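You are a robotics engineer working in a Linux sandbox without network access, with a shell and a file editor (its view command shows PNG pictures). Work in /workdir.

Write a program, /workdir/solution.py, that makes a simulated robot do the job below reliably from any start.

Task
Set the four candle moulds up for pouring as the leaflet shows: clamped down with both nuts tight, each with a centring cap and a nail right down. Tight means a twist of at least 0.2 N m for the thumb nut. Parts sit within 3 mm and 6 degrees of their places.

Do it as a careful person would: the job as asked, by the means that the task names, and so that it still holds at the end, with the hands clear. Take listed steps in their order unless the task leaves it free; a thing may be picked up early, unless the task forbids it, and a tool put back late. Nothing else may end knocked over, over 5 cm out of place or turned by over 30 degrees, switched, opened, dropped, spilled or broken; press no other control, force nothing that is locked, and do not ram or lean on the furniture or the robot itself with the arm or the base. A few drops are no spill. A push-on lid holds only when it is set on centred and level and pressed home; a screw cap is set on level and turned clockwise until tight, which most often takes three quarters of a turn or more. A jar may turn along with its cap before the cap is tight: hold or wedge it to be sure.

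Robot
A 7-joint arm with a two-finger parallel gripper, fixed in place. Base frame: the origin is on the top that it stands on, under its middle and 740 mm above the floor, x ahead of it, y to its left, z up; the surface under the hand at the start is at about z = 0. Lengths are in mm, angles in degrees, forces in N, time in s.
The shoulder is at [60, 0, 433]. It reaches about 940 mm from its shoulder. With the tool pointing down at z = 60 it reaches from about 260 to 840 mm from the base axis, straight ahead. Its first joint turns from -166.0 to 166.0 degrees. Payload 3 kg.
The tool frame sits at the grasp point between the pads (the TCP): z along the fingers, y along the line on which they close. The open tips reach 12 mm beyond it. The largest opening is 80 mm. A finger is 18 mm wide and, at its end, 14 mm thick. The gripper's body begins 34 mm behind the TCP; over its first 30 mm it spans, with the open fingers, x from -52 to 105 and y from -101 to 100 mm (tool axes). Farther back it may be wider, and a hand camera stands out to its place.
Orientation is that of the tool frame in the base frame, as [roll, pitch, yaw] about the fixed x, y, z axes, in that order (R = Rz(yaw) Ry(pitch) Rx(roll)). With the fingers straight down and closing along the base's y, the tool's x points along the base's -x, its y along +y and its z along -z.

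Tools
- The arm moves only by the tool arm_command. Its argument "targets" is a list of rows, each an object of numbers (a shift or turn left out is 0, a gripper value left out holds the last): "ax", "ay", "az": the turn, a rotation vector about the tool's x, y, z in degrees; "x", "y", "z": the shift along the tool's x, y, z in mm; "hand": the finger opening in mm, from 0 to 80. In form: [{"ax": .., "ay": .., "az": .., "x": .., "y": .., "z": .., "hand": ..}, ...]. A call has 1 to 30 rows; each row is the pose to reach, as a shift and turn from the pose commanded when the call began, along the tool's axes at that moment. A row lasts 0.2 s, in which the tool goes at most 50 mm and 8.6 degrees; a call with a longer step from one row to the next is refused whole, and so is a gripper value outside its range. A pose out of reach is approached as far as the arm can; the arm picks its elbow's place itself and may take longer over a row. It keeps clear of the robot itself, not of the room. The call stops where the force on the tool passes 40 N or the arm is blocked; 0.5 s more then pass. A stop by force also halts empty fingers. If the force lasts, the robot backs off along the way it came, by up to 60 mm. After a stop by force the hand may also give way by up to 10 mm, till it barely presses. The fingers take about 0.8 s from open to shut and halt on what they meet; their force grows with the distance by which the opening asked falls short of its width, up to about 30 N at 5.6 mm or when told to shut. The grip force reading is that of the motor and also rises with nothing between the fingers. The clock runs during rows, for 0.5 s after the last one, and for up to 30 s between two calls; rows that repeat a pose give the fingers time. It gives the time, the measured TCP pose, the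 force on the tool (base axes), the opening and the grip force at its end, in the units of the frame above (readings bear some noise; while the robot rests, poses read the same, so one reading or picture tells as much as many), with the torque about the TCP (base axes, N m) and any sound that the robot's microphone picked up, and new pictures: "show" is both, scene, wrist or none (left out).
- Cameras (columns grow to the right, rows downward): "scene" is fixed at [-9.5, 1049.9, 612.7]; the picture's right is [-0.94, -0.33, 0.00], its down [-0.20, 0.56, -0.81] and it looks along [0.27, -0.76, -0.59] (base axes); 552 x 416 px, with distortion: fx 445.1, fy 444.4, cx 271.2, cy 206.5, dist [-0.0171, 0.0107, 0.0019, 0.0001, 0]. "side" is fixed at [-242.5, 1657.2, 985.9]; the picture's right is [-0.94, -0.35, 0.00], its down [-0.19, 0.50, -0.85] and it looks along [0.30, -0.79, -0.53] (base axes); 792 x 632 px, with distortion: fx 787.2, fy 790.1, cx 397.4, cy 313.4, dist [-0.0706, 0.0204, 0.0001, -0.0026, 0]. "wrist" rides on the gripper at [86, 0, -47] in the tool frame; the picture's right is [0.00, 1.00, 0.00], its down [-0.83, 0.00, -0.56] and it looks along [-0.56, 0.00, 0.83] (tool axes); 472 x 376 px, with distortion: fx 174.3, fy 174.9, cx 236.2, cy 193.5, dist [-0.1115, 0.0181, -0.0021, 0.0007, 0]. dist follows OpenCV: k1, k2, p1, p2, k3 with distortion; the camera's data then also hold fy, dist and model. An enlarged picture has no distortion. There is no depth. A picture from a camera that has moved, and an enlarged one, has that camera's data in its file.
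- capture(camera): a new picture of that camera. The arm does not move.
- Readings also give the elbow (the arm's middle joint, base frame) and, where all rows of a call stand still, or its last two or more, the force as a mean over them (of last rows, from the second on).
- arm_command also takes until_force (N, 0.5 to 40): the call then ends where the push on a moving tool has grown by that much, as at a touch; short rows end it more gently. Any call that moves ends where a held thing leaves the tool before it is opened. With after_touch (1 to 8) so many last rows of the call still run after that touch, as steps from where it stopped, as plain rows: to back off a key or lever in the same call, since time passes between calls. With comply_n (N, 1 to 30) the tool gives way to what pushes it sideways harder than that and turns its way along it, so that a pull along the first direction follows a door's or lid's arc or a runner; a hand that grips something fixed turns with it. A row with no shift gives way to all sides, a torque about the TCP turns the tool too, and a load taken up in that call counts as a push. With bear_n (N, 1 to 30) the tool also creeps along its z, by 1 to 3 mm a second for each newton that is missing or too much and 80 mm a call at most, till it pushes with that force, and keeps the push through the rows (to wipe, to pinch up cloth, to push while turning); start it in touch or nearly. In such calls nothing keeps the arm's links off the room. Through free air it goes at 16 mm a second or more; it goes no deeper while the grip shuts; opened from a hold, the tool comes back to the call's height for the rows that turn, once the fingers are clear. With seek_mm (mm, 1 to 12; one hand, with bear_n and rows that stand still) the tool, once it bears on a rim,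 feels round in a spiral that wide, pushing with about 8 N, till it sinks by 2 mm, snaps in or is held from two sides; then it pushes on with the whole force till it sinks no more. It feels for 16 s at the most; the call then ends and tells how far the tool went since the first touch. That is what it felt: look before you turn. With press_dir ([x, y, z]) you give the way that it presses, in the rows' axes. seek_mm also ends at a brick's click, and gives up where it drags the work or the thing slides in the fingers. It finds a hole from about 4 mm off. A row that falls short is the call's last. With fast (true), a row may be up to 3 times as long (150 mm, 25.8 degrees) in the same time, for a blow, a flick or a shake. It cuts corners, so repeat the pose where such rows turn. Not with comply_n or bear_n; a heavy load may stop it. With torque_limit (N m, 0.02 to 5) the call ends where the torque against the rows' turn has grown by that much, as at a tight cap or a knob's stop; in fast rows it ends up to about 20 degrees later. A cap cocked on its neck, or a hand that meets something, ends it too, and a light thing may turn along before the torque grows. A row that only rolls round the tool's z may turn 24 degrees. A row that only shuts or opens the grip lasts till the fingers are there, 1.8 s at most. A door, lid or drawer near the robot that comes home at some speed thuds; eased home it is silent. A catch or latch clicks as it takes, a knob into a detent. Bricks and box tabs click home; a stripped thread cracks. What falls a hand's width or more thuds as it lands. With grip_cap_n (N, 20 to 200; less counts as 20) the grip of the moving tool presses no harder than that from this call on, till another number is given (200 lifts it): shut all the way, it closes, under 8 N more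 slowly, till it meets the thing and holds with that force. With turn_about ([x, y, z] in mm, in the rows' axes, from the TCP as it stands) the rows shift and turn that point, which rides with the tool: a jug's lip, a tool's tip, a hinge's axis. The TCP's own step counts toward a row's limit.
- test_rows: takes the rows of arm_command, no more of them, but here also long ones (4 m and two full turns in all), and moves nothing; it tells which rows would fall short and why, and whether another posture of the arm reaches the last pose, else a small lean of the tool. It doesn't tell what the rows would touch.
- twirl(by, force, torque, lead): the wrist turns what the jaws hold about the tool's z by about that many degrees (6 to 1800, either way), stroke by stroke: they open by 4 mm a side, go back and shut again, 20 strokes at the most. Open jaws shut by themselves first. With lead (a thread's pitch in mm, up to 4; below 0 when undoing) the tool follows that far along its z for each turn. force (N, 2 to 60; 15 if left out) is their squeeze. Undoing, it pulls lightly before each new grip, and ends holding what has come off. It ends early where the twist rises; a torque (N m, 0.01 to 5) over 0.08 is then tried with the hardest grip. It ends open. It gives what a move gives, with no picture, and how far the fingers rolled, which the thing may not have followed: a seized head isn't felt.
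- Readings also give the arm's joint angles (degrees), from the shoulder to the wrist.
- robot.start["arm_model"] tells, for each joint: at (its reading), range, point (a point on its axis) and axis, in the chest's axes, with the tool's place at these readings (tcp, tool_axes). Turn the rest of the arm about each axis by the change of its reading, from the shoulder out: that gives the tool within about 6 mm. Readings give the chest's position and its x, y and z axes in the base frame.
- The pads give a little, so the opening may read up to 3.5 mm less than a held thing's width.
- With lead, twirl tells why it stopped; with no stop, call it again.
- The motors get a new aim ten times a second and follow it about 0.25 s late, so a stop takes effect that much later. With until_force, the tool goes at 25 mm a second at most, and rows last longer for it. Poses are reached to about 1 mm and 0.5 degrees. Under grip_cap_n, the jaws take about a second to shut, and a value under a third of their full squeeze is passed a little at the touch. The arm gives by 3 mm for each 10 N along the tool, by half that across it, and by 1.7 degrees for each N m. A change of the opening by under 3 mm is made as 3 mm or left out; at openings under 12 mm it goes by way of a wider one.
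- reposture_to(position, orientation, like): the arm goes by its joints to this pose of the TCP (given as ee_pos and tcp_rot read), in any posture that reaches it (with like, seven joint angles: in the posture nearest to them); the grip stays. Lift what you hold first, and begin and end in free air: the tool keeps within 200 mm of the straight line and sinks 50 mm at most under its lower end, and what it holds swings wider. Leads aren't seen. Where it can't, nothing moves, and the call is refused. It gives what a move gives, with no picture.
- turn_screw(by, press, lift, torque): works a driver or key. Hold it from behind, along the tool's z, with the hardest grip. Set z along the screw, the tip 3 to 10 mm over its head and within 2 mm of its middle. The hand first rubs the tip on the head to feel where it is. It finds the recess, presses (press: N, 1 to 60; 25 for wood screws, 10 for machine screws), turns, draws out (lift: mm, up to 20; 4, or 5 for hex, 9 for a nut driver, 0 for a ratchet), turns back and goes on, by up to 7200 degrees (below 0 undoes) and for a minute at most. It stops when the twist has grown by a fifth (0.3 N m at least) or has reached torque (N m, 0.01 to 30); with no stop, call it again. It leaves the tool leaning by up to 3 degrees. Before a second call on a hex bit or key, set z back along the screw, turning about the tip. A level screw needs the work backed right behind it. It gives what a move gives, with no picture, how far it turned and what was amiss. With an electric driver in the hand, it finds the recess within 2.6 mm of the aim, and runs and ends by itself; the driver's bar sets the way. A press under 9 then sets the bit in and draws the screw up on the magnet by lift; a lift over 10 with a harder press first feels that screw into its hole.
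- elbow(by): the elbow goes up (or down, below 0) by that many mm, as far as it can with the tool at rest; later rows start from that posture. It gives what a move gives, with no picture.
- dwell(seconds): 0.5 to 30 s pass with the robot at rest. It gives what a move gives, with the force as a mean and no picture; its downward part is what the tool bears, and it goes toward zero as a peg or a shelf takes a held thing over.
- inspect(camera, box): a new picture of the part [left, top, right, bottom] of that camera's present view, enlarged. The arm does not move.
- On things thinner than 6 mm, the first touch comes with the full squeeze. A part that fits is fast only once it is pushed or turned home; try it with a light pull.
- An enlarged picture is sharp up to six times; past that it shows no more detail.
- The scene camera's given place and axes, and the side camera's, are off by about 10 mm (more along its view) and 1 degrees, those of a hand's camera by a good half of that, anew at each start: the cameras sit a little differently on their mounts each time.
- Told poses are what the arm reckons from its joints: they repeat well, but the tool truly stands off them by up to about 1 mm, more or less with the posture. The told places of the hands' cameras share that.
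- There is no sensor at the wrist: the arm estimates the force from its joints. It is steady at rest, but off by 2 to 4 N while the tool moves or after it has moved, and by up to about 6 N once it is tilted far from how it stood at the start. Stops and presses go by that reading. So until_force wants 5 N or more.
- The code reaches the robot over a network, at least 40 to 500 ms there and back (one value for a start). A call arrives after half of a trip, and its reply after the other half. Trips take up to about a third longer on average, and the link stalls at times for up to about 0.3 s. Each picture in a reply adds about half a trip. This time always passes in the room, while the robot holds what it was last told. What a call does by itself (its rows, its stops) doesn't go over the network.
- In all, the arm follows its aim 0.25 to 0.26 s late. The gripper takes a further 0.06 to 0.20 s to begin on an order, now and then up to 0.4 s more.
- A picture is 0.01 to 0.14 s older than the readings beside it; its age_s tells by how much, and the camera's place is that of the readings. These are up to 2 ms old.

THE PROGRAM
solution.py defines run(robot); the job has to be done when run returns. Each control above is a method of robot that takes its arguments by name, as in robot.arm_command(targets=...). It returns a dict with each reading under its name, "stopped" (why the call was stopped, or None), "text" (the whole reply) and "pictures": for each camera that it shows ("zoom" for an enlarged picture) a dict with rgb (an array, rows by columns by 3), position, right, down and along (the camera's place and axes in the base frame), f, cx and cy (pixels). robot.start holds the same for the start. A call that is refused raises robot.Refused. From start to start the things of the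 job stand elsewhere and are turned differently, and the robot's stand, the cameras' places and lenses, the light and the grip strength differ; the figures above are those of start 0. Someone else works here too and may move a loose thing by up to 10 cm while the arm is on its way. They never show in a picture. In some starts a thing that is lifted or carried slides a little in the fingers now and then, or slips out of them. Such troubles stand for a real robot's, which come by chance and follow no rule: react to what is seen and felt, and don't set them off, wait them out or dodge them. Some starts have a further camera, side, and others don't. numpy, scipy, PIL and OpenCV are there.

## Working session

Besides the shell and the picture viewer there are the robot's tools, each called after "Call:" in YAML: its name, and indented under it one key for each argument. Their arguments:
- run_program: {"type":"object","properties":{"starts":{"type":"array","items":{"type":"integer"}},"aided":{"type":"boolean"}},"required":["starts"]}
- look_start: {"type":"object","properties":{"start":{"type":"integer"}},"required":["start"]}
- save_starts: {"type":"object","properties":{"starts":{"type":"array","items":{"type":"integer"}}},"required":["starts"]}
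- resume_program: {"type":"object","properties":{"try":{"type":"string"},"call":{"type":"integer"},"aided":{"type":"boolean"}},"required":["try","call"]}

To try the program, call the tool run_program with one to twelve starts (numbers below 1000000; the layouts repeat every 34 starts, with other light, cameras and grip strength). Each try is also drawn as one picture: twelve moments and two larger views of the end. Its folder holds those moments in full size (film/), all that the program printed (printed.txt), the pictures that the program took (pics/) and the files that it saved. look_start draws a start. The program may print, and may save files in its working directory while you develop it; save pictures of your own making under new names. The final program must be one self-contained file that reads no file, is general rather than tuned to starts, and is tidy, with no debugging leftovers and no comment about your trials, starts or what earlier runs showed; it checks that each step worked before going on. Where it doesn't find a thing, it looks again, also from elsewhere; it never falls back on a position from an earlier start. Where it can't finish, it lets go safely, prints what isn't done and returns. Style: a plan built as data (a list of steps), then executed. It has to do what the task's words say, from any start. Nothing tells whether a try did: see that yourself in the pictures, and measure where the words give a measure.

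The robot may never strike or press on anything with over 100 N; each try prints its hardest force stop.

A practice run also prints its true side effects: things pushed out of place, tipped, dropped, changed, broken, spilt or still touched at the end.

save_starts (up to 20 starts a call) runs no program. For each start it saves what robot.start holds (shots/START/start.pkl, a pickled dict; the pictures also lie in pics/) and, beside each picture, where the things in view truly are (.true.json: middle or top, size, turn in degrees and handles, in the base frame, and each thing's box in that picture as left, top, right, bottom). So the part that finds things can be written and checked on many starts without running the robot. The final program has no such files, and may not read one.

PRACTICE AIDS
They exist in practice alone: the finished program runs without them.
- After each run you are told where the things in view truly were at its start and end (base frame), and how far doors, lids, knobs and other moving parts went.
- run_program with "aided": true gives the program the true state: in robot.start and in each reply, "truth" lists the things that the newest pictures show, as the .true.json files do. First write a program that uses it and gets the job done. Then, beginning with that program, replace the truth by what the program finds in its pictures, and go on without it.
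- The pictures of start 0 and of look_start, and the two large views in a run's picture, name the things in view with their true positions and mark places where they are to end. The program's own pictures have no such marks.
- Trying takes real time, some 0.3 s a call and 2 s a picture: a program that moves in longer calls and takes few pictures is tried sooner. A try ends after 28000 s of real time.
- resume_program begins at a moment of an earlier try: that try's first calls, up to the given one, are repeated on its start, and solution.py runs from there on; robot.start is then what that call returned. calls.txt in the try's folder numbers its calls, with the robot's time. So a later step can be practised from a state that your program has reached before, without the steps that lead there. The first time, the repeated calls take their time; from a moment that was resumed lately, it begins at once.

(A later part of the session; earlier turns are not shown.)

```bash
cd /workdir && grep -h "GAUGE\|Trace" runs/026_*/log.txt
```

```text
   GAUGE after nut 1 g30 y239 4:-0.05@236 8:-0.18@234
   GAUGE after nut 2 g30 y288 4:-0.15@288 8:-0.16@287
   GAUGE after nut 1 g30 y234 4:0.03@234 8:0.18@234
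   GAUGE after nut 2 g29 y273 4:-0.13@274 8:-0.23@272
   GAUGE curve nut 2 g29 y272 12:-0.31@268 12:-0.31@268 12:-0.34@267 12:-0.24@267 12:-0.18@266 12:-0.20@266 -30:-0.22@267 -30:-0.16@268 -30:-0.08@269 -30:-0.09@271 12:-0.25@268 12:-0.31@267 12:-0.18@267 12:-0.28@267 12:-0.19@266 12:-0.23@266 12:-0.14@266 12:-0.12@266 12:-0.19@266 12:-0.11@266 12:-0.18@266 12:-0.11@266 12:-0.19@266 12:-0.16@266 12:-0.18@266 12:-0.10@266
   GAUGE curve nut 1 g30 y234 12:0.01@234 12:-0.07@234 -30:0.22@235 -30:0.28@235
   GAUGE after nut 1 g21 y50 4:-0.14@50 8:-0.12@50
   GAUGE after nut 2 g21 y269 4:-0.08@269 8:0.02@269
   GAUGE after nut 1 g20 y50 4:-0.12@50 8:-0.13@50
   GAUGE after nut 2 g21 y254 4:0.04@254 8:-0.03@254
   GAUGE curve nut 2 g20 y254 12:-0.22@253 12:-0.19@253 12:-0.25@252 12:-0.21@251 12:-0.22@251 12:-0.03@251 -30:-0.06@252 -30:-0.01@253 -30:-0.01@255 -30:-0.01@257 12:-0.19@255 12:-0.18@254 12:-0.18@253 12:-0.29@252 12:-0.14@252 12:-0.08@251 12:-0.09@251 12:-0.15@251 12:-0.16@251 12:-0.13@251 12:-0.10@250 12:-0.03@250 12:-0.12@250 12:0.04@250 12:-0.03@250 12:-0.08@250
   GAUGE curve nut 1 g20 y50 12:-0.18@50 12:-0.17@50 -30:-0.03@50 -30:-0.03@50
   GAUGE after nut 1 g43 y233 4:-0.11@230 8:-0.27@225
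   GAUGE after nut 2 g42 y105 4:-0.12@101 8:-0.18@93
   GAUGE after nut 1 g42 y225 4:0.22@225 8:-0.31@225
   GAUGE after nut 2 g42 y90 4:0.34@91 8:-0.36@90
   GAUGE curve nut 2 g43 y90 12:-0.27@87 12:-0.24@86 12:-0.24@86 12:-0.23@85 12:-0.25@85 12:-0.21@85 -30:0.30@114 -30:-0.05@127 -30:0.15@157 -30:0.12@172 12:0.08@173 12:0.02@173 12:-0.03@173 12:0.11@174 12:0.11@174 12:0.08@174 12:0.05@174 12:0.11@174 12:0.00@174 12:0.04@174 12:0.05@173 12:-0.06@174 12:0.04@174 12:0.02@174 12:0.04@174 12:-0.12@174
   GAUGE curve nut 1 g42 y226 12:0.03@226 12:0.10@226 -30:0.45@227 -30:0.43@229
```

```bash
cd /workdir && ls && wc -l src/*.py && ls runs | tail -30 && ls dev
```

```text
dev
my
pics
runs
shots
solution.py
src
start0
   27 src/s0_head.py
  263 src/s1_geometry.py
   90 src/s2_shapes.py
  113 src/s3_kinematics.py
  328 src/s4_vision.py
  231 src/s5_planning.py
  132 src/s6_arm.py
  320 src/s7_bench.py
  417 src/s8_job.py
 1921 total
023_start47
023_start49
023_start63
024_start140
024_start141
024_start143
024_start144
024_start145
024_start146
024_start150
024_start152
024_start154
024_start155
024_start156
024_start157
025_start152
025_start154
025_start158
025_start159
025_start160
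025_start161
025_start162
025_start164
025_start166
025_start167
025_start168
025_start169
026_start159
026_start162
026_start168
a1.py
a2.py
a3.py
a4.py
a5.py
a6.py
a7.py
a8.py
a9.py
b1.py
b2.py
b3.py
base.py
build.py
c1.py
c10.py
c11.py
c2.py
c3.py
c4.py
c5.py
c6.py
c7.py
c8.py
c9.py
dbg.py
drop.py
ed.py
exp1.py
kin0.py
lg.sh
lib.py
ls.sh
m1.py
m2.py
m3.py
m4.py
mine.py
mj.py
mock.py
off.py
rep.py
res.py
resume.py
sec.sh
sheet.py
sm.py
src_016
stats.py
t2.py
t3.py
t4.py
t5.py
t6.py
t7.py
t8.py
t_anchor.py
t_leaf.py
torq.py
tq2.py
tq3.py
vis0.py
x1.py
x2.py
x3.py
x4.py
x5.py
x6.py
y1.py
y2.py
y3.py
y4.py
y5.py
y6.py
y7.py
y8.py
z1.py
z2.py
z3.py
z4.py
z5.py
z6.py
```

```bash
cd /workdir && cat src/s0_head.py src/s1_geometry.py src/s2_shapes.py
```

```text
"""Sets four candle moulds up for pouring, in the order that the leaflet shows.

The parts are found by fitting their edges to the wrist camera's pictures. Each is gripped in a way
that the arm can reach and that clears the things around, measured again in the hand, lowered by
touch and checked. Lengths are in mm, angles in degrees, forces in N.
"""
import heapq
from contextlib import suppress
from copy import copy
from functools import cached_property, lru_cache, reduce
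from itertools import cycle, groupby
from typing import NamedTuple

import cv2
import numpy as np
from numpy.linalg import inv, norm
from scipy.optimize import least_squares
from scipy.spatial import cKDTree
from scipy.spatial.transform import Rotation


class Setback(Exception):
    """An attempt failed in a way that a fresh look and another try may mend."""


class NoWay(Setback):
    """The arm can't make a move; it hasn't begun it."""
# ---------------------------------------------------------------------------------------- geometry

UP = np.array([0.0, 0.0, 1.0])


def pose(rotation, position):
    T = np.eye(4)
    T[:3, :3], T[:3, 3] = rotation, position
    return T


def motion(v):
    """The transform (or a stack of them) for a shift and a rotation vector, six numbers in all."""
    v = np.asarray(v, float)
    T = np.tile(np.eye(4), v.shape[:-1] + (1, 1))
    T[..., :3, :3] = Rotation.from_rotvec(v[..., 3:], degrees=True).as_matrix()
    T[..., :3, 3] = v[..., :3]
    return T


def motion_of(T):
    return np.r_[T[:3, 3], Rotation.from_matrix(T[:3, :3]).as_rotvec(degrees=True)]


def at(x=0.0, y=0.0, z=0.0, yaw=0.0):
    return motion([x, y, z, 0, 0, yaw])


def pitched(angle):
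    return motion([0, 0, 0, 0, angle, 0])


def raised(T, by):
    return at(z=by) @ T


def apply(T, points):
    return np.asarray(points, float) @ T[:3, :3].T + T[:3, 3]


def unit(v):
    return v / np.maximum(norm(v, axis=-1, keepdims=True), 1e-12)


def wrapped(angle, period=360):
    return (angle + period / 2) % period - period / 2


def heading(v):
    return np.degrees(np.arctan2(v[1], v[0]))


def yaw_of(T):
    return heading(T[:3, 0])


def tilt_of(T):
    return np.degrees(np.arccos(np.clip(T[2, 2], -1, 1)))


def flattened(T, z=0):
    return at(*T[:2, 3], z, yaw_of(T))


def grid(*axes):
    return np.stack(np.meshgrid(*axes, indexing="ij"), -1).reshape(-1, len(axes)).astype(float)


def spread(half, step):
    """Evenly spaced values from -half to half, zero among them, at most a step apart."""
    return np.linspace(-half, half, 2 * int(np.ceil(half / step)) + 1)


class Prism:
    """An upright cylinder (size: radius) or block (size: half sides) with holes (x, y, radius)."""

    def __init__(self, z0, z1, size, centre=(0, 0), holes=()):
        self.z0, self.z1, self.size, self.holes = z0, z1, size, list(holes)
        self.centre = np.array(centre, float)
        self.round = np.isscalar(size)

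    def distance(self, points):
        x, y, z = points.T
        dx, dy = x - self.centre[0], y - self.centre[1]
        if self.round:
            d = np.hypot(dx, dy) - self.size
        else:
            d = np.maximum(abs(dx) - self.size[0], abs(dy) - self.size[1])
        for hx, hy, radius in self.holes:
            d = np.maximum(d, radius - np.hypot(x - hx, y - hy))
        return np.maximum(d, np.maximum(self.z0 - z, z - self.z1))

    def crossed(self, points, rays, length):
        """How much material lies on each of these rays."""
        def slab(k, low, high):
            a, b = (low - points[:, k]) / rays[:, k], (high - points[:, k]) / rays[:, k]
            return np.minimum(a, b), np.maximum(a, b)

        def disc(centre, radius):
            q = points[:, :2] - centre
            a, b = (rays[:, :2] ** 2).sum(1), (q * rays[:, :2]).sum(1)
            root = np.sqrt(np.maximum(b * b - a * ((q * q).sum(1) - radius ** 2), 0))
            return (-b - root) / a, (-b + root) / a

        if self.round:
            spans = [disc(self.centre, self.size)]
        else:
            spans = [slab(k, c - h, c + h) for k, (c, h) in enumerate(zip(self.centre, self.size))]
        enter, leave = 0, length
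        for a, b in spans + [slab(2, self.z0, self.z1)]:
            enter, leave = np.maximum(enter, a), np.minimum(leave, b)
        inside = np.maximum(leave - enter, 0)
        for x, y, radius in self.holes if inside.any() else ():
            a, b = disc((x, y), radius)
            inside -= np.maximum(np.minimum(leave, b) - np.maximum(enter, a), 0)
        return inside

    def outline(self, step, least=16):
        """Points and directions along the edges of the cross-section."""
        points, tangents = [], []
        for x, y, radius in self.holes + ([(*self.centre, self.size)] if self.round else []):
            n = max(least, int(2 * np.pi * radius / step))
            a = (np.arange(n) + 0.5) * 2 * np.pi / n
            points.append(np.c_[x + radius * np.cos(a), y + radius * np.sin(a)])
            tangents.append(np.c_[-np.sin(a), np.cos(a)])
        if not self.round:
            corners = self.centre + np.array([[1, 1], [-1, 1], [-1, -1], [1, -1]]) * self.size
            for a, b in zip(corners, np.roll(corners, -1, 0)):
                n = max(2, int(norm(b - a) / step))
                points.append(a + np.outer((np.arange(n) + 0.5) / n, b - a))
                tangents.append(np.tile(unit(b - a), (n, 1)))
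        return np.vstack(points), np.vstack(tangents)

    def skin(self, step):
        """Points all over the sides and the top."""
        rim = self.outline(step, least=6)[0]
        levels = np.linspace(self.z0, self.z1, int((self.z1 - self.z0) / (2 * step)) + 2)
        hx, hy = np.broadcast_to(self.size, 2)
        top = grid(self.centre[0] + spread(hx, 2 * step), self.centre[1] + spread(hy, 2 * step),
                   [self.z1])
        sides = [np.c_[rim, np.full(len(rim), z)] for z in levels]
        return np.vstack(sides + [top[self.distance(top) < 0.01]])


class Shape:
    """A solid made of prisms, with points a step apart along its sharp outer edges."""

    def __init__(self, step, *prisms):
        self.step, self.prisms = step, prisms
        points, tangents = [], []
        for prism in prisms:
            rim, along = prism.outline(step)
            for z in (prism.z0, prism.z1):
                points.append(np.c_[rim, np.full(len(rim), z)])
                tangents.append(np.c_[along, np.zeros(len(rim))])
        points, tangents = np.vstack(points), np.vstack(tangents)
        across = np.cross(tangents, UP)
        filled = sum(self.distance(points + 0.05 * (a * across + b * UP)) < 0
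                     for a in (-1, 1) for b in (-1, 1))
        self.points, self.tangents = points[filled == 1], tangents[filled == 1]
        self.skin = np.vstack([prism.skin(max(step, 4)) for prism in prisms])
        self.middle = UP * (self.skin[:, 2].min() + self.skin[:, 2].max()) / 2
        self.radius = norm(self.skin - self.middle, axis=1).max()

    def distance(self, points):
        return reduce(np.minimum, (prism.distance(points) for prism in self.prisms))

    def resting(self, turn):
        """The pose in which, turned so, it stands on z = 0 with its middle over the origin."""
        x, y, _ = apply(turn, self.middle)
        return at(-x, -y, -apply(turn, self.skin)[:, 2].min()) @ turn

    def hides(self, points, eye):
        length = norm(eye - points, axis=1)
        rays = unit(eye - points + 1e-6)
        hidden = norm(np.cross(self.middle - points, rays), axis=1) < self.radius + 1
        if hidden.any():
            near = points[hidden], rays[hidden], length[hidden]
            hidden[hidden] = sum(prism.crossed(*near) for prism in self.prisms) > 0.2
        return hidden

    def edges(self, eye):
        """The sharp edges, and the outlines that the round sides have from this eye."""
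        points, tangents = [self.points], [self.tangents]
        for prism in self.prisms:
            to_eye = eye[:2] - prism.centre
            n = int((prism.z1 - prism.z0) / self.step)
            if prism.round and n and norm(to_eye) > 1.1 * prism.size:
                levels = prism.z0 + (np.arange(n) + 0.5) / n * (prism.z1 - prism.z0)
                for side in (-1, 1):
                    a = np.radians(heading(to_eye)) + side * np.arccos(prism.size / norm(to_eye))
                    foot = prism.centre + prism.size * np.array([np.cos(a), np.sin(a)])
                    points.append(np.c_[np.tile(foot, (n, 1)), levels])
                    tangents.append(np.tile(UP, (n, 1)))
        return np.vstack(points), np.vstack(tangents)


class Body:
    """A shape at a pose in the base frame."""

    def __init__(self, shape, T):
        self.shape, self.T = shape, T

    @property
    def middle(self):
        return apply(self.T, self.shape.middle)

    @property
    def skin(self):
        return apply(self.T, self.shape.skin)

    def moved(self, change):
        return Body(self.shape, change @ self.T)

    def distance(self, points):
        return self.shape.distance(apply(inv(self.T), points))

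    def overlaps(self, other, depth=2):
        if self.shape is other.shape and norm(self.middle - other.middle) < self.shape.radius / 2:
            return True
        return other.distance(np.vstack([self.skin, (self.skin + self.middle) / 2])).min() < -depth


def around(bodies, margin):
    """Points that enclose these bodies with a margin."""
    points = np.vstack([body.skin[::5] for body in bodies])
    return (points[:, None] + margin * np.vstack([np.eye(3), -np.eye(3)])).reshape(-1, 3)


def clearance(bodies, points):
    """How far each point is from these bodies and from the bench."""
    return reduce(np.minimum, (body.distance(points) for body in bodies), points[:, 2])


def settled(body, bodies):
    """The nearby pose in which a lying rod rests lowest on these bodies."""
    frame, steps = at(*body.middle, heading(body.T[:, 2])), spread(8, 0.5)
    poses = frame @ motion(grid([0], [0], steps, [0], steps, [0])) @ inv(frame) @ body.T
    points = body.shape.skin @ poses[:, :3, :3].transpose(0, 2, 1) + poses[:, None, :3, 3]
    near = [other for other in bodies if other.distance(body.skin).min() < 15]
    gaps = clearance(near, points.reshape(-1, 3)).reshape(len(poses), -1).min(1)
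    return poses[np.argmax(gaps > -0.2)]


def square(centre, half, step, levels=(0,)):
    return grid(centre[0] + spread(half, step), centre[1] + spread(half, step), levels)


def footings(bodies, centre, half, step):
    """Spots in a square round the centre where a thing may lie: on the bench or on a flat body."""
    levels = {round(body.T[2, 3] + prism.z1) for body in bodies if tilt_of(body.T) < 3
              for prism in body.shape.prisms if not prism.round and min(prism.size) > 20}
    spots = square(centre, half, step, [0, *levels])
    return spots[(clearance(bodies, spots - UP) < 0) & (clearance(bodies, spots + 2 * UP) > 0)]


def perches(bodies, centre, half, step, reach):
    """Spots in a square round the centre where a thing may have come to rest on these bodies."""
    cloud, spots = np.vstack([body.skin for body in bodies]), square(centre, half, step)
    for level in (40, 75):
        tree = cKDTree(cloud[cloud[:, 2] > level - 10, :2])
        spots[tree.query(spots[:, :2], distance_upper_bound=reach)[0] < reach, 2] = level
    return spots[spots[:, 2] > 0]
# ------------------------------------------------------------------------------- the things' shapes

RECESSES = [(x, y) for x in (-37, 37) for y in (-37, 37)]
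STUDS = [(-90, 0), (90, 0)]
SLEEVES = [(x, -46) for x in (-67.5, -22.5, 22.5, 67.5)]
BOARD_TOP = 9


def tube(z0, z1, radius, bore, centre=(0, 0)):
    return Prism(z0, z1, radius, centre, [(*centre, bore)])


def block(xs, ys, zs):
    return Prism(*zs, (np.ptp(xs) / 2, np.ptp(ys) / 2), (np.mean(xs), np.mean(ys)))


PLATE = Shape(4, Prism(0, 10, (110, 75)),
              Prism(10, 21, (110, 75), holes=[(*c, 26.75) for c in RECESSES]),
              *[Prism(21, 85, 3.8, c) for c in STUDS], *[Prism(85, 86, 3, c) for c in STUDS])
MOULD = Shape(3, Prism(0, 1.4, 24.6), tube(1.4, 52, 26, 18.9), tube(52, 66.5, 22.5, 18.9),
              tube(66.5, 68, 21, 18.9))
CLAMP = Shape(4, Prism(0, 6, (105, 70), holes=[(*c, 23.5) for c in RECESSES]
                       + [(*c, 4.9) for c in STUDS]), Prism(6, 31, 8.9), Prism(31, 32, 7.7))
NUT = Shape(1.5, tube(0, 1, 8, 5.3), tube(1, 5, 8, 4.3), tube(5, 16, 13.3, 4.3))
CAP = Shape(2.5, tube(0, 7, 26, 23), tube(7, 11, 26, 20.5),
            Prism(7, 10.2, (21, 3.8), holes=[(0, 0, 4)]), tube(7, 20, 7.5, 2.2),
            tube(20, 23, 7.5, 5.2))
NAIL_HEAD = Shape(1, Prism(98.5, 100, 4.2))
NAIL = Shape(3, Prism(0, 3, (0.2, 0.2)), Prism(3, 98.5, 1.9), *NAIL_HEAD.prisms)
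BOARD = Shape(6, Prism(0, BOARD_TOP, (115, 140)))
RACK = Shape(4, *BOARD.prisms, *[tube(BOARD_TOP, 39, 9, 2.6, c) for c in SLEEVES])
LEAFLET = Shape(8, Prism(0, 2, (210, 148)))
STAND = Shape(6, block((-200, 148), (-136, 216), (64, 100)))


def gripper(opening):
    """The fingers and the hand's body in the tool frame."""
    inner = opening / 2
    fingers = [block((-half, half), (side * (inner + a), side * (inner + b)), zs)
               for side in (-1, 1) for half, a, b, zs in
               ((9, 0, 14.5, (-6, 12)), (10.5, 5, 22, (-16, -6)), (10.5, 5, 26.5, (-34, -16)))]
    return fingers + [block((-20, 20), (-101, 101), (-50, -34)),
                      block((-25, 25), (-102, 102), (-75, -50)),
                      block((-32, 32), (-104, 104), (-120, -75))]


HAND_FITTINGS = [block((-52, -20), (-21, 21), (-92, -47)), block((78, 108), (-17, 17), (-60, -43)),
                 block((78, 120), (-17, 17), (-88, -55)), block((25, 90), (-8, 8), (-112, -70))]
HAND = Shape(30, *gripper(50), *HAND_FITTINGS)


class Kind(NamedTuple):
    """A sort of part."""

    name: str
    shape: Shape
    number: int
    holds: list  # Where the pads may take it: height, width, and how much higher they may sit.
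    entry: float  # How deep its seat guides it.
    tilts: tuple  # How it may lie when it has fallen over.
    keyed: bool = False  # Whether it has a long axis to be lined up.
    drops: tuple = (0,)  # How far above its seat it may be let go.
    slide: float = 0  # How far the fingers may draw it over the ground.
    give: float = 0  # The share of its width by which the fingers may squash it.
    side: float = 90  # The tilt from which, let go, it comes to rest on its side.
    leeway: tuple = (2.5, 2)  # How far beside and above its seat it may be seen once let go.

    def rests(self, tilts, step):
        """Its poses on the ground at these tilts, turned so that its rim goes round by steps."""
        step = np.degrees(1.5 * step / self.shape.radius)
        return [at(yaw=yaw) @ self.shape.resting(pitched(tilt)) for tilt in tilts
                for yaw in np.arange(0, 180 if self.keyed and not tilt % 180 else 360,
                                     step / max(np.sin(np.radians(tilt)), self.keyed, 0.001))]


CLAMPS = Kind("clamp plate", CLAMP, 1, [(19, 18, 4)], 24, (6, 15), keyed=True)
MOULDS = Kind("mould", MOULD, 4, [(62.5, 44.5, 3), (42, 51.5, 1)], 11, (90, 180, 12), give=0.2)
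CAPS = Kind("cap", CAP, 4, [(21.5, 14.5, 4.5), (6, 51.5, 8)], 7, (15, 147, 180, 90),
            keyed=True, slide=26)
NUTS = Kind("nut", NUT, 2, [(12.5, 25, 6), (8, 25, 7)], 11, (14, 32, 50, 70, 90, 180),
            side=106, leeway=(9, 8))
NAILS = Kind("nail", NAIL, 4, [(86.5, 3.7, 1), (83, 3.7, 11)], 78, (89, 82, 74, 66, 56, 45, 18, 9),
             drops=(6, 10, 14, 25, 40), leeway=(5, 6))
KINDS = [CLAMPS, MOULDS, CAPS, NAILS, NUTS]


class Part(Body):
    def __init__(self, kind, T):
        super().__init__(kind.shape, T)
        self.kind = kind
```

```bash
cd /workdir && cat src/s8_job.py
```

```text
# ----------------------------------------------------------------------------------------- the job

HOVER = 45  # How high over a part the hand stands to look at it closely.
# The sideways shifts that are tried in turn when a part catches on the rim of its seat.
NUDGES = [(0, 0), (0, 0), (0.8, 0), (-0.8, 0), (0, 0.8), (0, -0.8), *grid((-1, 1), (-1, 1))]
CLAMP_TOP, PITCH, TWIST = 68, 1.25, 0.4


class Seat(NamedTuple):
    """Where a part belongs, in the cooling plate's frame."""

    name: str
    kind: Kind
    T: np.ndarray


def descent(T, load=None):
    """Poses on the way straight down to T."""
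    height = max(aloft(T, load)[2, 3] - T[2, 3], HOVER)
    return [raised(T, by) for by in (height, height / 2 + 10, 20, 0)]


def landings(goals, load):
    """The options for lowering a load onto one of the (cost, pose) goals."""
    grip = inv(load.T)
    tools = [(cost, goal @ grip, goal) for cost, goal in goals]
    return [(cost + lean_cost(T), descent(T, load), goal) for cost, T, goal in tools
            if is_level(T) and lean_of(T) < 85]


def attitudes(part):
    """The turns with which a part may be set down: upright, on its side, and as it is."""
    sideways = [pitched(part.kind.side) @ at(yaw=spin) for spin in range(0, 360, 15)]
    return ([] if part.kind is NAILS else [ORIGIN], [] if part.kind is CLAMPS else sideways,
            [pose(part.T[:3, :3], 0)])


class Fitter:
    """The steps of the job. Each may be run again after a setback."""

    def __init__(self, robot):
        self.arm = Arm(robot)
        self.bench, self.grasp = Bench(self.arm), None
        self.trying, self.flops = [], []  # The tool's pose in this try, and in those that failed.

    @property
    def girth(self):
        """How wide the load is when it isn't squeezed."""
        return max(self.arm.opening, self.grasp.width if self.arm.load.kind.give else 0)

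    def survey(self):
        self.bench.survey()

    def reluctance(self, T):
        """A cost that makes a new try differ from those that failed."""
        return 2 * sum(norm(motion_of(inv(flop) @ T)) < 25 for flop in self.flops)

    def approach(self, options, opening, *without):
        """Brings the hand to the best of these options and gives its label, if there is any."""
        options = [(cost + self.reluctance(poses[-1]), poses, (poses[-1:], label))
                   for cost, poses, label in options]
        _, joints, choice = self.bench.space(*without).cheapest(options, opening, self.arm.joints)
        if choice is None:
            return None
        self.trying, label = choice
        self.bench.travel(joints)
        return label

    def seat_goals(self, seat):
        yaws = (0, 180) if seat.kind.keyed else range(0, 360, 15)
        return [(drop / 10, self.bench.plate.T @ seat.T @ at(z=drop, yaw=yaw))
                for drop in seat.kind.drops for yaw in yaws]

    def free_goals(self, part, turns):
        """Poses in which a part, turned so, can be set down and taken up again."""
        space, goals = self.bench.space(part), []
        rests = [raised(part.shape.resting(turn), 3) for turn in turns]
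        height, width, _ = part.kind.holds[-1]
        for spot in self.bench.free_spots(part) if turns else ():
            for yaw in range(0, 360, 30):
                T, cost = at(*spot, yaw) @ rests[0], 0
                if 60 < tilt_of(T) < 120:
                    again = at(*apply(T, height * UP)) @ grip_pose(12, heading(-T[:, 2]), 40)
                    option = 0, descent(again), None
                    cost = space.cheapest([option], width + SPARE, self.arm.joints)[0]
                goals += [(cost, at(*spot, yaw) @ rest) for rest in rests if cost < np.inf]
        return goals

    def prospects(self, seat, part):
        """Holds and goals for a part: its seat, else places to set it down and take it anew."""
        upright, sideways, as_it_is = attitudes(part)
        yield square_holds, self.seat_goals(seat)
        yield square_holds, self.free_goals(part, upright)
        if tilt_of(part.T) > 45:
            yield square_holds, self.free_goals(part, sideways)
        yield rough_holds, self.free_goals(part, as_it_is)

    def best_grasp(self, part, holds, goals, coming=(), bound=np.inf):
        """The best grasp that can bring a part to one of the goals, and the posture above it."""
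        bodies, best = [*self.bench.bodies(part), *coming], None
        space = Space(bodies + self.bench.fences, self.arm.jams)
        for grasp in grasps(part, holds(part), bodies) if goals else ():
            load = part.moved(at(y=grasp.aside) @ inv(grasp.T))
            way = [*descent(grasp.T), aloft(grasp.T, load)]
            option = grasp.cost + self.reluctance(grasp.T), way, None
            cost, first, _ = space.cheapest([option], grasp.opening, self.arm.joints, bound)
            if first is not None:
                options = [(cost + more, *rest) for more, *rest in landings(goals, load)]
                cost, last, _ = space.cheapest(options, grasp.width + SPARE, first, bound)
                if last is not None:
                    bound, best = cost - 0.05, (grasp._replace(cost=cost), first)
        return best

    def pick(self, seat):
        """Takes up a part for this seat."""
        bench, kind = self.bench, seat.kind
        in_the_way = bench.riders(bench.plate)
        for part in sorted(bench.stock(kind), key=lambda part: (
                part not in in_the_way, tilt_of(part.T) > 5, -norm(part.middle - SHOULDER))):
            for holds, goals in self.prospects(seat, part):
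                if plan := self.best_grasp(part, holds, goals):
                    return self.take(part, *plan)
        raise Setback(f"no {kind.name} was found that the hand can take")

    def take(self, part, grasp, joints):
        arm, bench, kind = self.arm, self.bench, part.kind
        self.trying = [grasp.T]
        bench.travel(joints)
        arm.set_opening(grasp.opening)
        T = bench.sight(part) @ grasp.T
        self.lower(T)
        arm.set_opening(0)
        part.T = T @ at(y=grasp.aside) @ inv(T) @ part.T
        if not grasp.least < arm.opening < grasp.width + 3:
            arm.set_opening(grasp.opening)
            raise Setback(f"the fingers didn't close on the {kind.name}")
        self.trying = []
        bench.loose.remove(part)
        arm.load, self.grasp = Part(kind, inv(T) @ part.T), grasp
        arm.rise()

    def make_room(self, seats):
        """Moves aside the caps that would be hard to get at once these seats are filled."""
        coming = [Part(seat.kind, self.bench.plate.T @ seat.T) for seat in seats]
        if self.arm.load:
            self.put_down()
        if self.bench.missing(CAPS):
            self.bench.search(CAPS)
        for cap in self.bench.stock(CAPS):
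            if min(body.distance(cap.skin).min() for body in coming) < 100:
                task = cap, square_holds, self.free_goals(cap, [ORIGIN])
                later = self.best_grasp(*task, coming)
                if now := self.best_grasp(*task, (), later[0].cost - 2.5 if later else np.inf):
                    self.take(cap, *now)
                    self.put_down()

    def carry(self, goals):
        """Brings the load over the easiest of these goals and gives that one, if there is any."""
        return self.approach(landings(goals, self.arm.load), round(self.girth) + SPARE)

    def sight_load(self, view=None):
        """Measures how the part sits in the fingers; tells whether it is seen there."""
        arm, part = self.arm, self.arm.load.moved(self.arm.T)
        view = view or arm.look(around([part], 25))
        view.screens = view.screens[:1]
        axis, closing = part.T[:3, 2], arm.T[:3, 1]
        across = unit(np.cross(closing, axis) + 1e-9 * part.T[:3, 0])
        pads = pose(np.c_[across, np.cross(axis, across), axis], apply(arm.T, PAD_MIDDLE * UP))
        squash = pads @ np.diag([1, arm.opening / self.girth, 1, 1]) @ inv(pads)
        forms = [part, part.moved(squash)] if self.girth > arm.opening + 2 else [part]
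        turn, found = 1.5 * arm.load.kind.keyed, []
        for spans, step in (([3, 0, 3, 0, 2, 0], 1.5),
                            ([12, 0, 32, 0, 50, turn], max(2, part.shape.radius / 20))):
            fits = [locate([view], [form], pads, spans, [2, 1, 2, 1, 2, turn], (), step)
                    for form in forms]
            found.append(max(fits, key=lambda fit: fit[1]))
            if found[0][1] > SURE:
                break
        shifted = found[-1][1] > max(found[0][1] + 0.05, POSSIBLE)
        change, share = found[-1 if shifted else 0]
        if share > FAINT:
            arm.load.T = inv(arm.T) @ change @ part.T
        view.screens = arm.screens()
        return share > FAINT

    def let_go(self, place):
        """Opens the fingers, and looks how the part has come to rest at this place."""
        arm, bench = self.arm, self.bench
        part, opening = Part(arm.load.kind, place), self.girth + SPARE - 3
        arm.load, arm.clue = None, place
        arm.set_opening(opening)
        arm.lift(HOVER)
        change, share = locate([arm.look(around([part], 12))], [part], at(*part.middle),
                               [3, 3, 6, 0, 0, 0], [2, 2, 3, 2, 2, 3], bench.bodies())
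        if share < SURE:
            raise Setback(f"the {part.kind.name} isn't seen where it was let go")
        bench.loose.append(bench.part_at(part.kind, change @ part.T))

    def put_down(self):
        """Sets the load on a free spot by touch; it is turned only if it is seen in the hand."""
        arm, seen = self.arm, self.sight_load()
        part = Part(arm.load.kind, arm.T @ arm.load.T)
        for turns in attitudes(part)[0 if seen else -1:]:
            goal = self.carry(self.free_goals(part, turns))
            if goal is not None:
                if not arm.feel(raised(goal @ inv(arm.load.T), 12), 9):
                    arm.feel(raised(arm.T, -24), 6, step=2)
                self.let_go(goal)
                return
        raise Setback(f"there is no place to put the {part.kind.name} down")

    def lower(self, T):
        """Goes down to T through what should be free air."""
        if self.arm.feel(T, 9):
            self.bench.review()
            raise Setback("the hand met something on its way down")
        if norm(motion_of(inv(T) @ self.arm.T)) > 5:
            raise Setback("the arm fell short on its way down")

    def line_up(self, place, depth):
        """Brings the held part by sight close over a place on the plate; gives it as it is seen."""
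        arm = self.arm
        for _ in range(3):
            goal, held = self.bench.plate.T @ place, arm.load.T
            mouth = square(goal[:2, 3], 25, 25, [goal[2, 3] + depth - 10])
            view = arm.look(np.vstack([around([arm.load.moved(arm.T)], 12), mouth]))
            if not self.sight_load(view) or tilt_of(inv(held) @ arm.load.T) > 10:
                raise Setback(f"the {arm.load.kind.name} has shifted in the fingers")
            goal = self.bench.sight_assembly(view, goal) @ goal
            above = raised(goal @ inv(arm.load.T), depth + 18)
            if norm(motion_of(inv(arm.T) @ above)) < 4:
                break
            self.lower(above)
        return goal

    def insert(self, seat, goal):
        """Lowers the held part into its seat by touch; gives the place where it went in."""
        arm, kind, place = self.arm, seat.kind, inv(self.bench.plate.T) @ goal
        depth = seat.T[2, 3] + kind.entry - goal[2, 3]
        for nudge in NUDGES:
            goal = self.line_up(place, depth)
            tool = at(*nudge) @ goal @ inv(arm.load.T)
            self.lower(raised(tool, depth + 5))
            bottom = raised(tool, 0 if kind is NAILS else -3)
            arm.feel(bottom, 7, step=1.5)
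            for _ in range(3):
                if 1.5 < arm.T[2, 3] - tool[2, 3] < depth - 2:
                    arm.feel(bottom, 15, step=1.5)
            short = arm.T[2, 3] - tool[2, 3]
            if goal[2, 3] + short < seat.T[2, 3] + kind.drops[-1] + 2.5:
                return goal
            arm.lift(depth + 18 - short)
        raise Setback(f"the {kind.name} stopped {short:.0f} mm above its seat")

    def is_seated(self, part, seat):
        miss = inv(self.bench.plate.T @ seat.T) @ part.T
        x, y, z = apply(miss, part.shape.middle) - part.shape.middle
        turn = abs(wrapped(yaw_of(miss), 180)) * part.kind.keyed
        across, along = part.kind.leeway
        return np.hypot(x, y) < across and abs(z) < along and max(tilt_of(miss), turn) < 5

    def fit(self, seat):
        """Puts a part on its seat, after setting it down for a better grip if need be."""
        arm, bench, kind = self.arm, self.bench, seat.kind
        for _ in range(5):
            if not arm.load:
                if bench.missing(kind):
                    bench.search(kind, [bench.plate.T @ seat.T])
                for part in bench.stock(kind):
                    if self.is_seated(part, seat):
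                        bench.loose.remove(part)
                        bench.fitted[seat.name] = Part(kind, bench.plate.T @ seat.T)
                        return
                self.pick(seat)
            goal = self.carry(self.seat_goals(seat)) if self.sight_load() else None
            if goal is None:
                self.put_down()
            else:
                self.let_go(flattened(self.insert(seat, goal), seat.T[2, 3]))
        raise Setback(f"the {kind.name} won't sit in its place")

    def refit(self, seat):
        if seat.name not in self.bench.fitted:
            self.arm.clue = self.bench.plate.T @ seat.T
            self.fit(seat)

    def hover_over(self, seat, height, opening, rolls=((),)):
        """Brings the hand over a fitted part; gives the pose with its pads at that height."""
        arm, bench, part = self.arm, self.bench, self.bench.fitted[seat.name]
        poses = [part.T @ grip_pose(height, yaw) for yaw in range(0, 360, 15)]
        options = [(rank, [*descent(T), *(T @ at(yaw=roll) for roll in way)], T)
                   for T in poses for rank, way in enumerate(rolls)]
        T = self.approach(options, opening, part)
        if T is None:
            raise NoWay(f"the hand can't get over {seat.name}")
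        arm.set_opening(opening)
        T = bench.sight_assembly(arm.look(around([part], 35)), part.T) @ T
        self.lower(raised(T, 25))
        return T

    def over_nut(self, seat):
        """Brings the hand over a nut; gives the pose to grip it and its gap to the clamp plate."""
        T = self.hover_over(seat, 14, 38, rolls=((-70, 70), (-40, 40), (-20, 20), ()))
        nut = self.bench.fitted[seat.name]
        view = self.arm.look(around([nut], 8))
        change, share = locate([view], [nut], nut.T, [1.5, 1.5, 9, 0, 0, 0],
                               [0.5, 0.5, 5, 0, 0, 0], self.bench.bodies(nut))
        if share < LIKELY:
            raise Setback("the nut isn't seen on its stud")
        nut.T = raised(nut.T, change[2, 3])
        return change @ T, nut.T[2, 3] - CLAMP_TOP

    def turn_nut(self, grip, by, force):
        """Turns a nut clockwise; tells whether the twist rose to TWIST."""
        self.lower(grip)
        reply = self.arm.call("twirl", by=float(by), force=force, torque=TWIST, lead=PITCH)
        return "torque asked" in (reply["stopped"] or "")

    def run_down(self, seat):
        """Turns a nut till it nearly touches; pulled tight alone it would tip the clamp plate."""
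        for _ in range(8):
            grip, gap = self.over_nut(seat)
            by = min(360 * (gap - 0.6) / PITCH, 700)
            if gap < 1.2 or (self.turn_nut(grip, by, 15) and gap < 2):
                return
        raise Setback(f"the nut is still {gap:.1f} mm over the clamp plate")

    def tighten(self, seat):
        """Turns a nut till the twist is felt, or till the hardest grip has slipped round it."""
        felt = any(self.turn_nut(self.over_nut(seat)[0], 400, 30) for _ in range(2))
        if self.over_nut(seat)[1] > 2:
            raise Setback("the nut is stuck" if felt else "the nut doesn't come down")

    def press(self, seat):
        """Pushes a nail home with the shut fingertips, and feels that its head is low enough."""
        self.refit(seat)
        T = self.hover_over(seat, 109, 0)
        self.arm.feel(raised(T, -8), 12, step=2.5)
        proud = self.arm.T[2, 3] - T[2, 3]
        self.arm.lift(HOVER)
        if abs(proud) > 2:
            del self.bench.fitted[seat.name]
            raise Setback(f"the nail's head is {proud:.0f} mm off its height")

    def check(self, seats):
        """Looks at these seats from two sides, and fills again any that has lost its part."""
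        bench, views = self.bench, []
        for seat in seats:
            self.refit(seat)
        for side in (-70, 70):
            bench.stand_over(bench.plate.middle, 260, side)
            views.append(self.arm.look(around(bench.assembly, 10)))
        bench.sight_assembly(views[-1], bench.plate.T)
        for seat in seats:
            part = bench.fitted[seat.name]
            if ratings(views, [part], ORIGIN[None], 1, bench.bodies(part))[0] < LIKELY:
                del bench.fitted[seat.name]
                raise Setback(f"{seat.name} isn't seen in its place")

    def give_up(self):
        """Puts down whatever is held and takes the hand away."""
        if self.arm.load:
            with suppress(Setback):
                self.put_down()
        if self.arm.load:
            self.arm.feel(raised(self.arm.T, -self.arm.T[2, 3]), 6)
            self.let_go(self.arm.T @ self.arm.load.T)
        self.arm.rise()


def seats(kind, places, z):
    return [Seat(f"{kind.name} {k + 1}", kind, at(*place, z)) for k, place in enumerate(places)]


def build_plan(plate):
    """The job as a list of (what it is called, step, arguments), the nearest recess first."""
    recesses = sorted(RECESSES, key=lambda place: norm(apply(plate.T, (*place, 0)) - SHOULDER))
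    moulds, caps, nails = (seats(kind, recesses, z) for kind, z in
                           ((MOULDS, 10), (CAPS, 71.2), (NAILS, 14)))
    clamp, nuts = Seat(CLAMPS.name, CLAMPS, at(z=62)), seats(NUTS, STUDS, 75.4)
    return [*((f"fit {seat.name}", Fitter.fit, (seat,)) for seat in moulds),
            ("check the moulds", Fitter.check, (moulds,)),
            ("make room round the plate", Fitter.make_room, ([clamp, *nuts],)),
            *((f"fit {seat.name}", Fitter.fit, (seat,)) for seat in [clamp, *nuts]),
            *((f"run {seat.name} down", Fitter.run_down, (seat,)) for seat in nuts[::-1]),
            *((f"tighten {seat.name}", Fitter.tighten, (seat,)) for seat in nuts * 2),
            *((f"fit {seat.name}", Fitter.fit, (seat,)) for seat in caps + nails),
            *((f"press {seat.name} home", Fitter.press, (seat,)) for seat in nails),
            ("check the set-up", Fitter.check, (caps,))]


def attempt(fitter, name, step, arguments, tries=12):
    """Runs a step till it works; tells whether it did."""
    fitter.flops = []
    for _ in range(tries):
        fitter.trying = []
        try:
            step(fitter, *arguments)
            return True
        except Setback as setback:
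            fitter.flops += fitter.trying
            print(f"{name}: {setback}")
    return False


def run(robot):
    fitter = Fitter(robot)
    if not attempt(fitter, "find the parts", Fitter.survey, ()):
        print("Not done: the kit wasn't found, so nothing is set up")
        return
    plan = build_plan(fitter.bench.plate)
    for done, entry in enumerate(plan):
        if not attempt(fitter, *entry):
            attempt(fitter, "let go", Fitter.give_up, (), tries=2)
            print("Not done: " + ", ".join(name for name, _, _ in plan[done:]))
            return
    print("The moulds are ready for pouring.")
```

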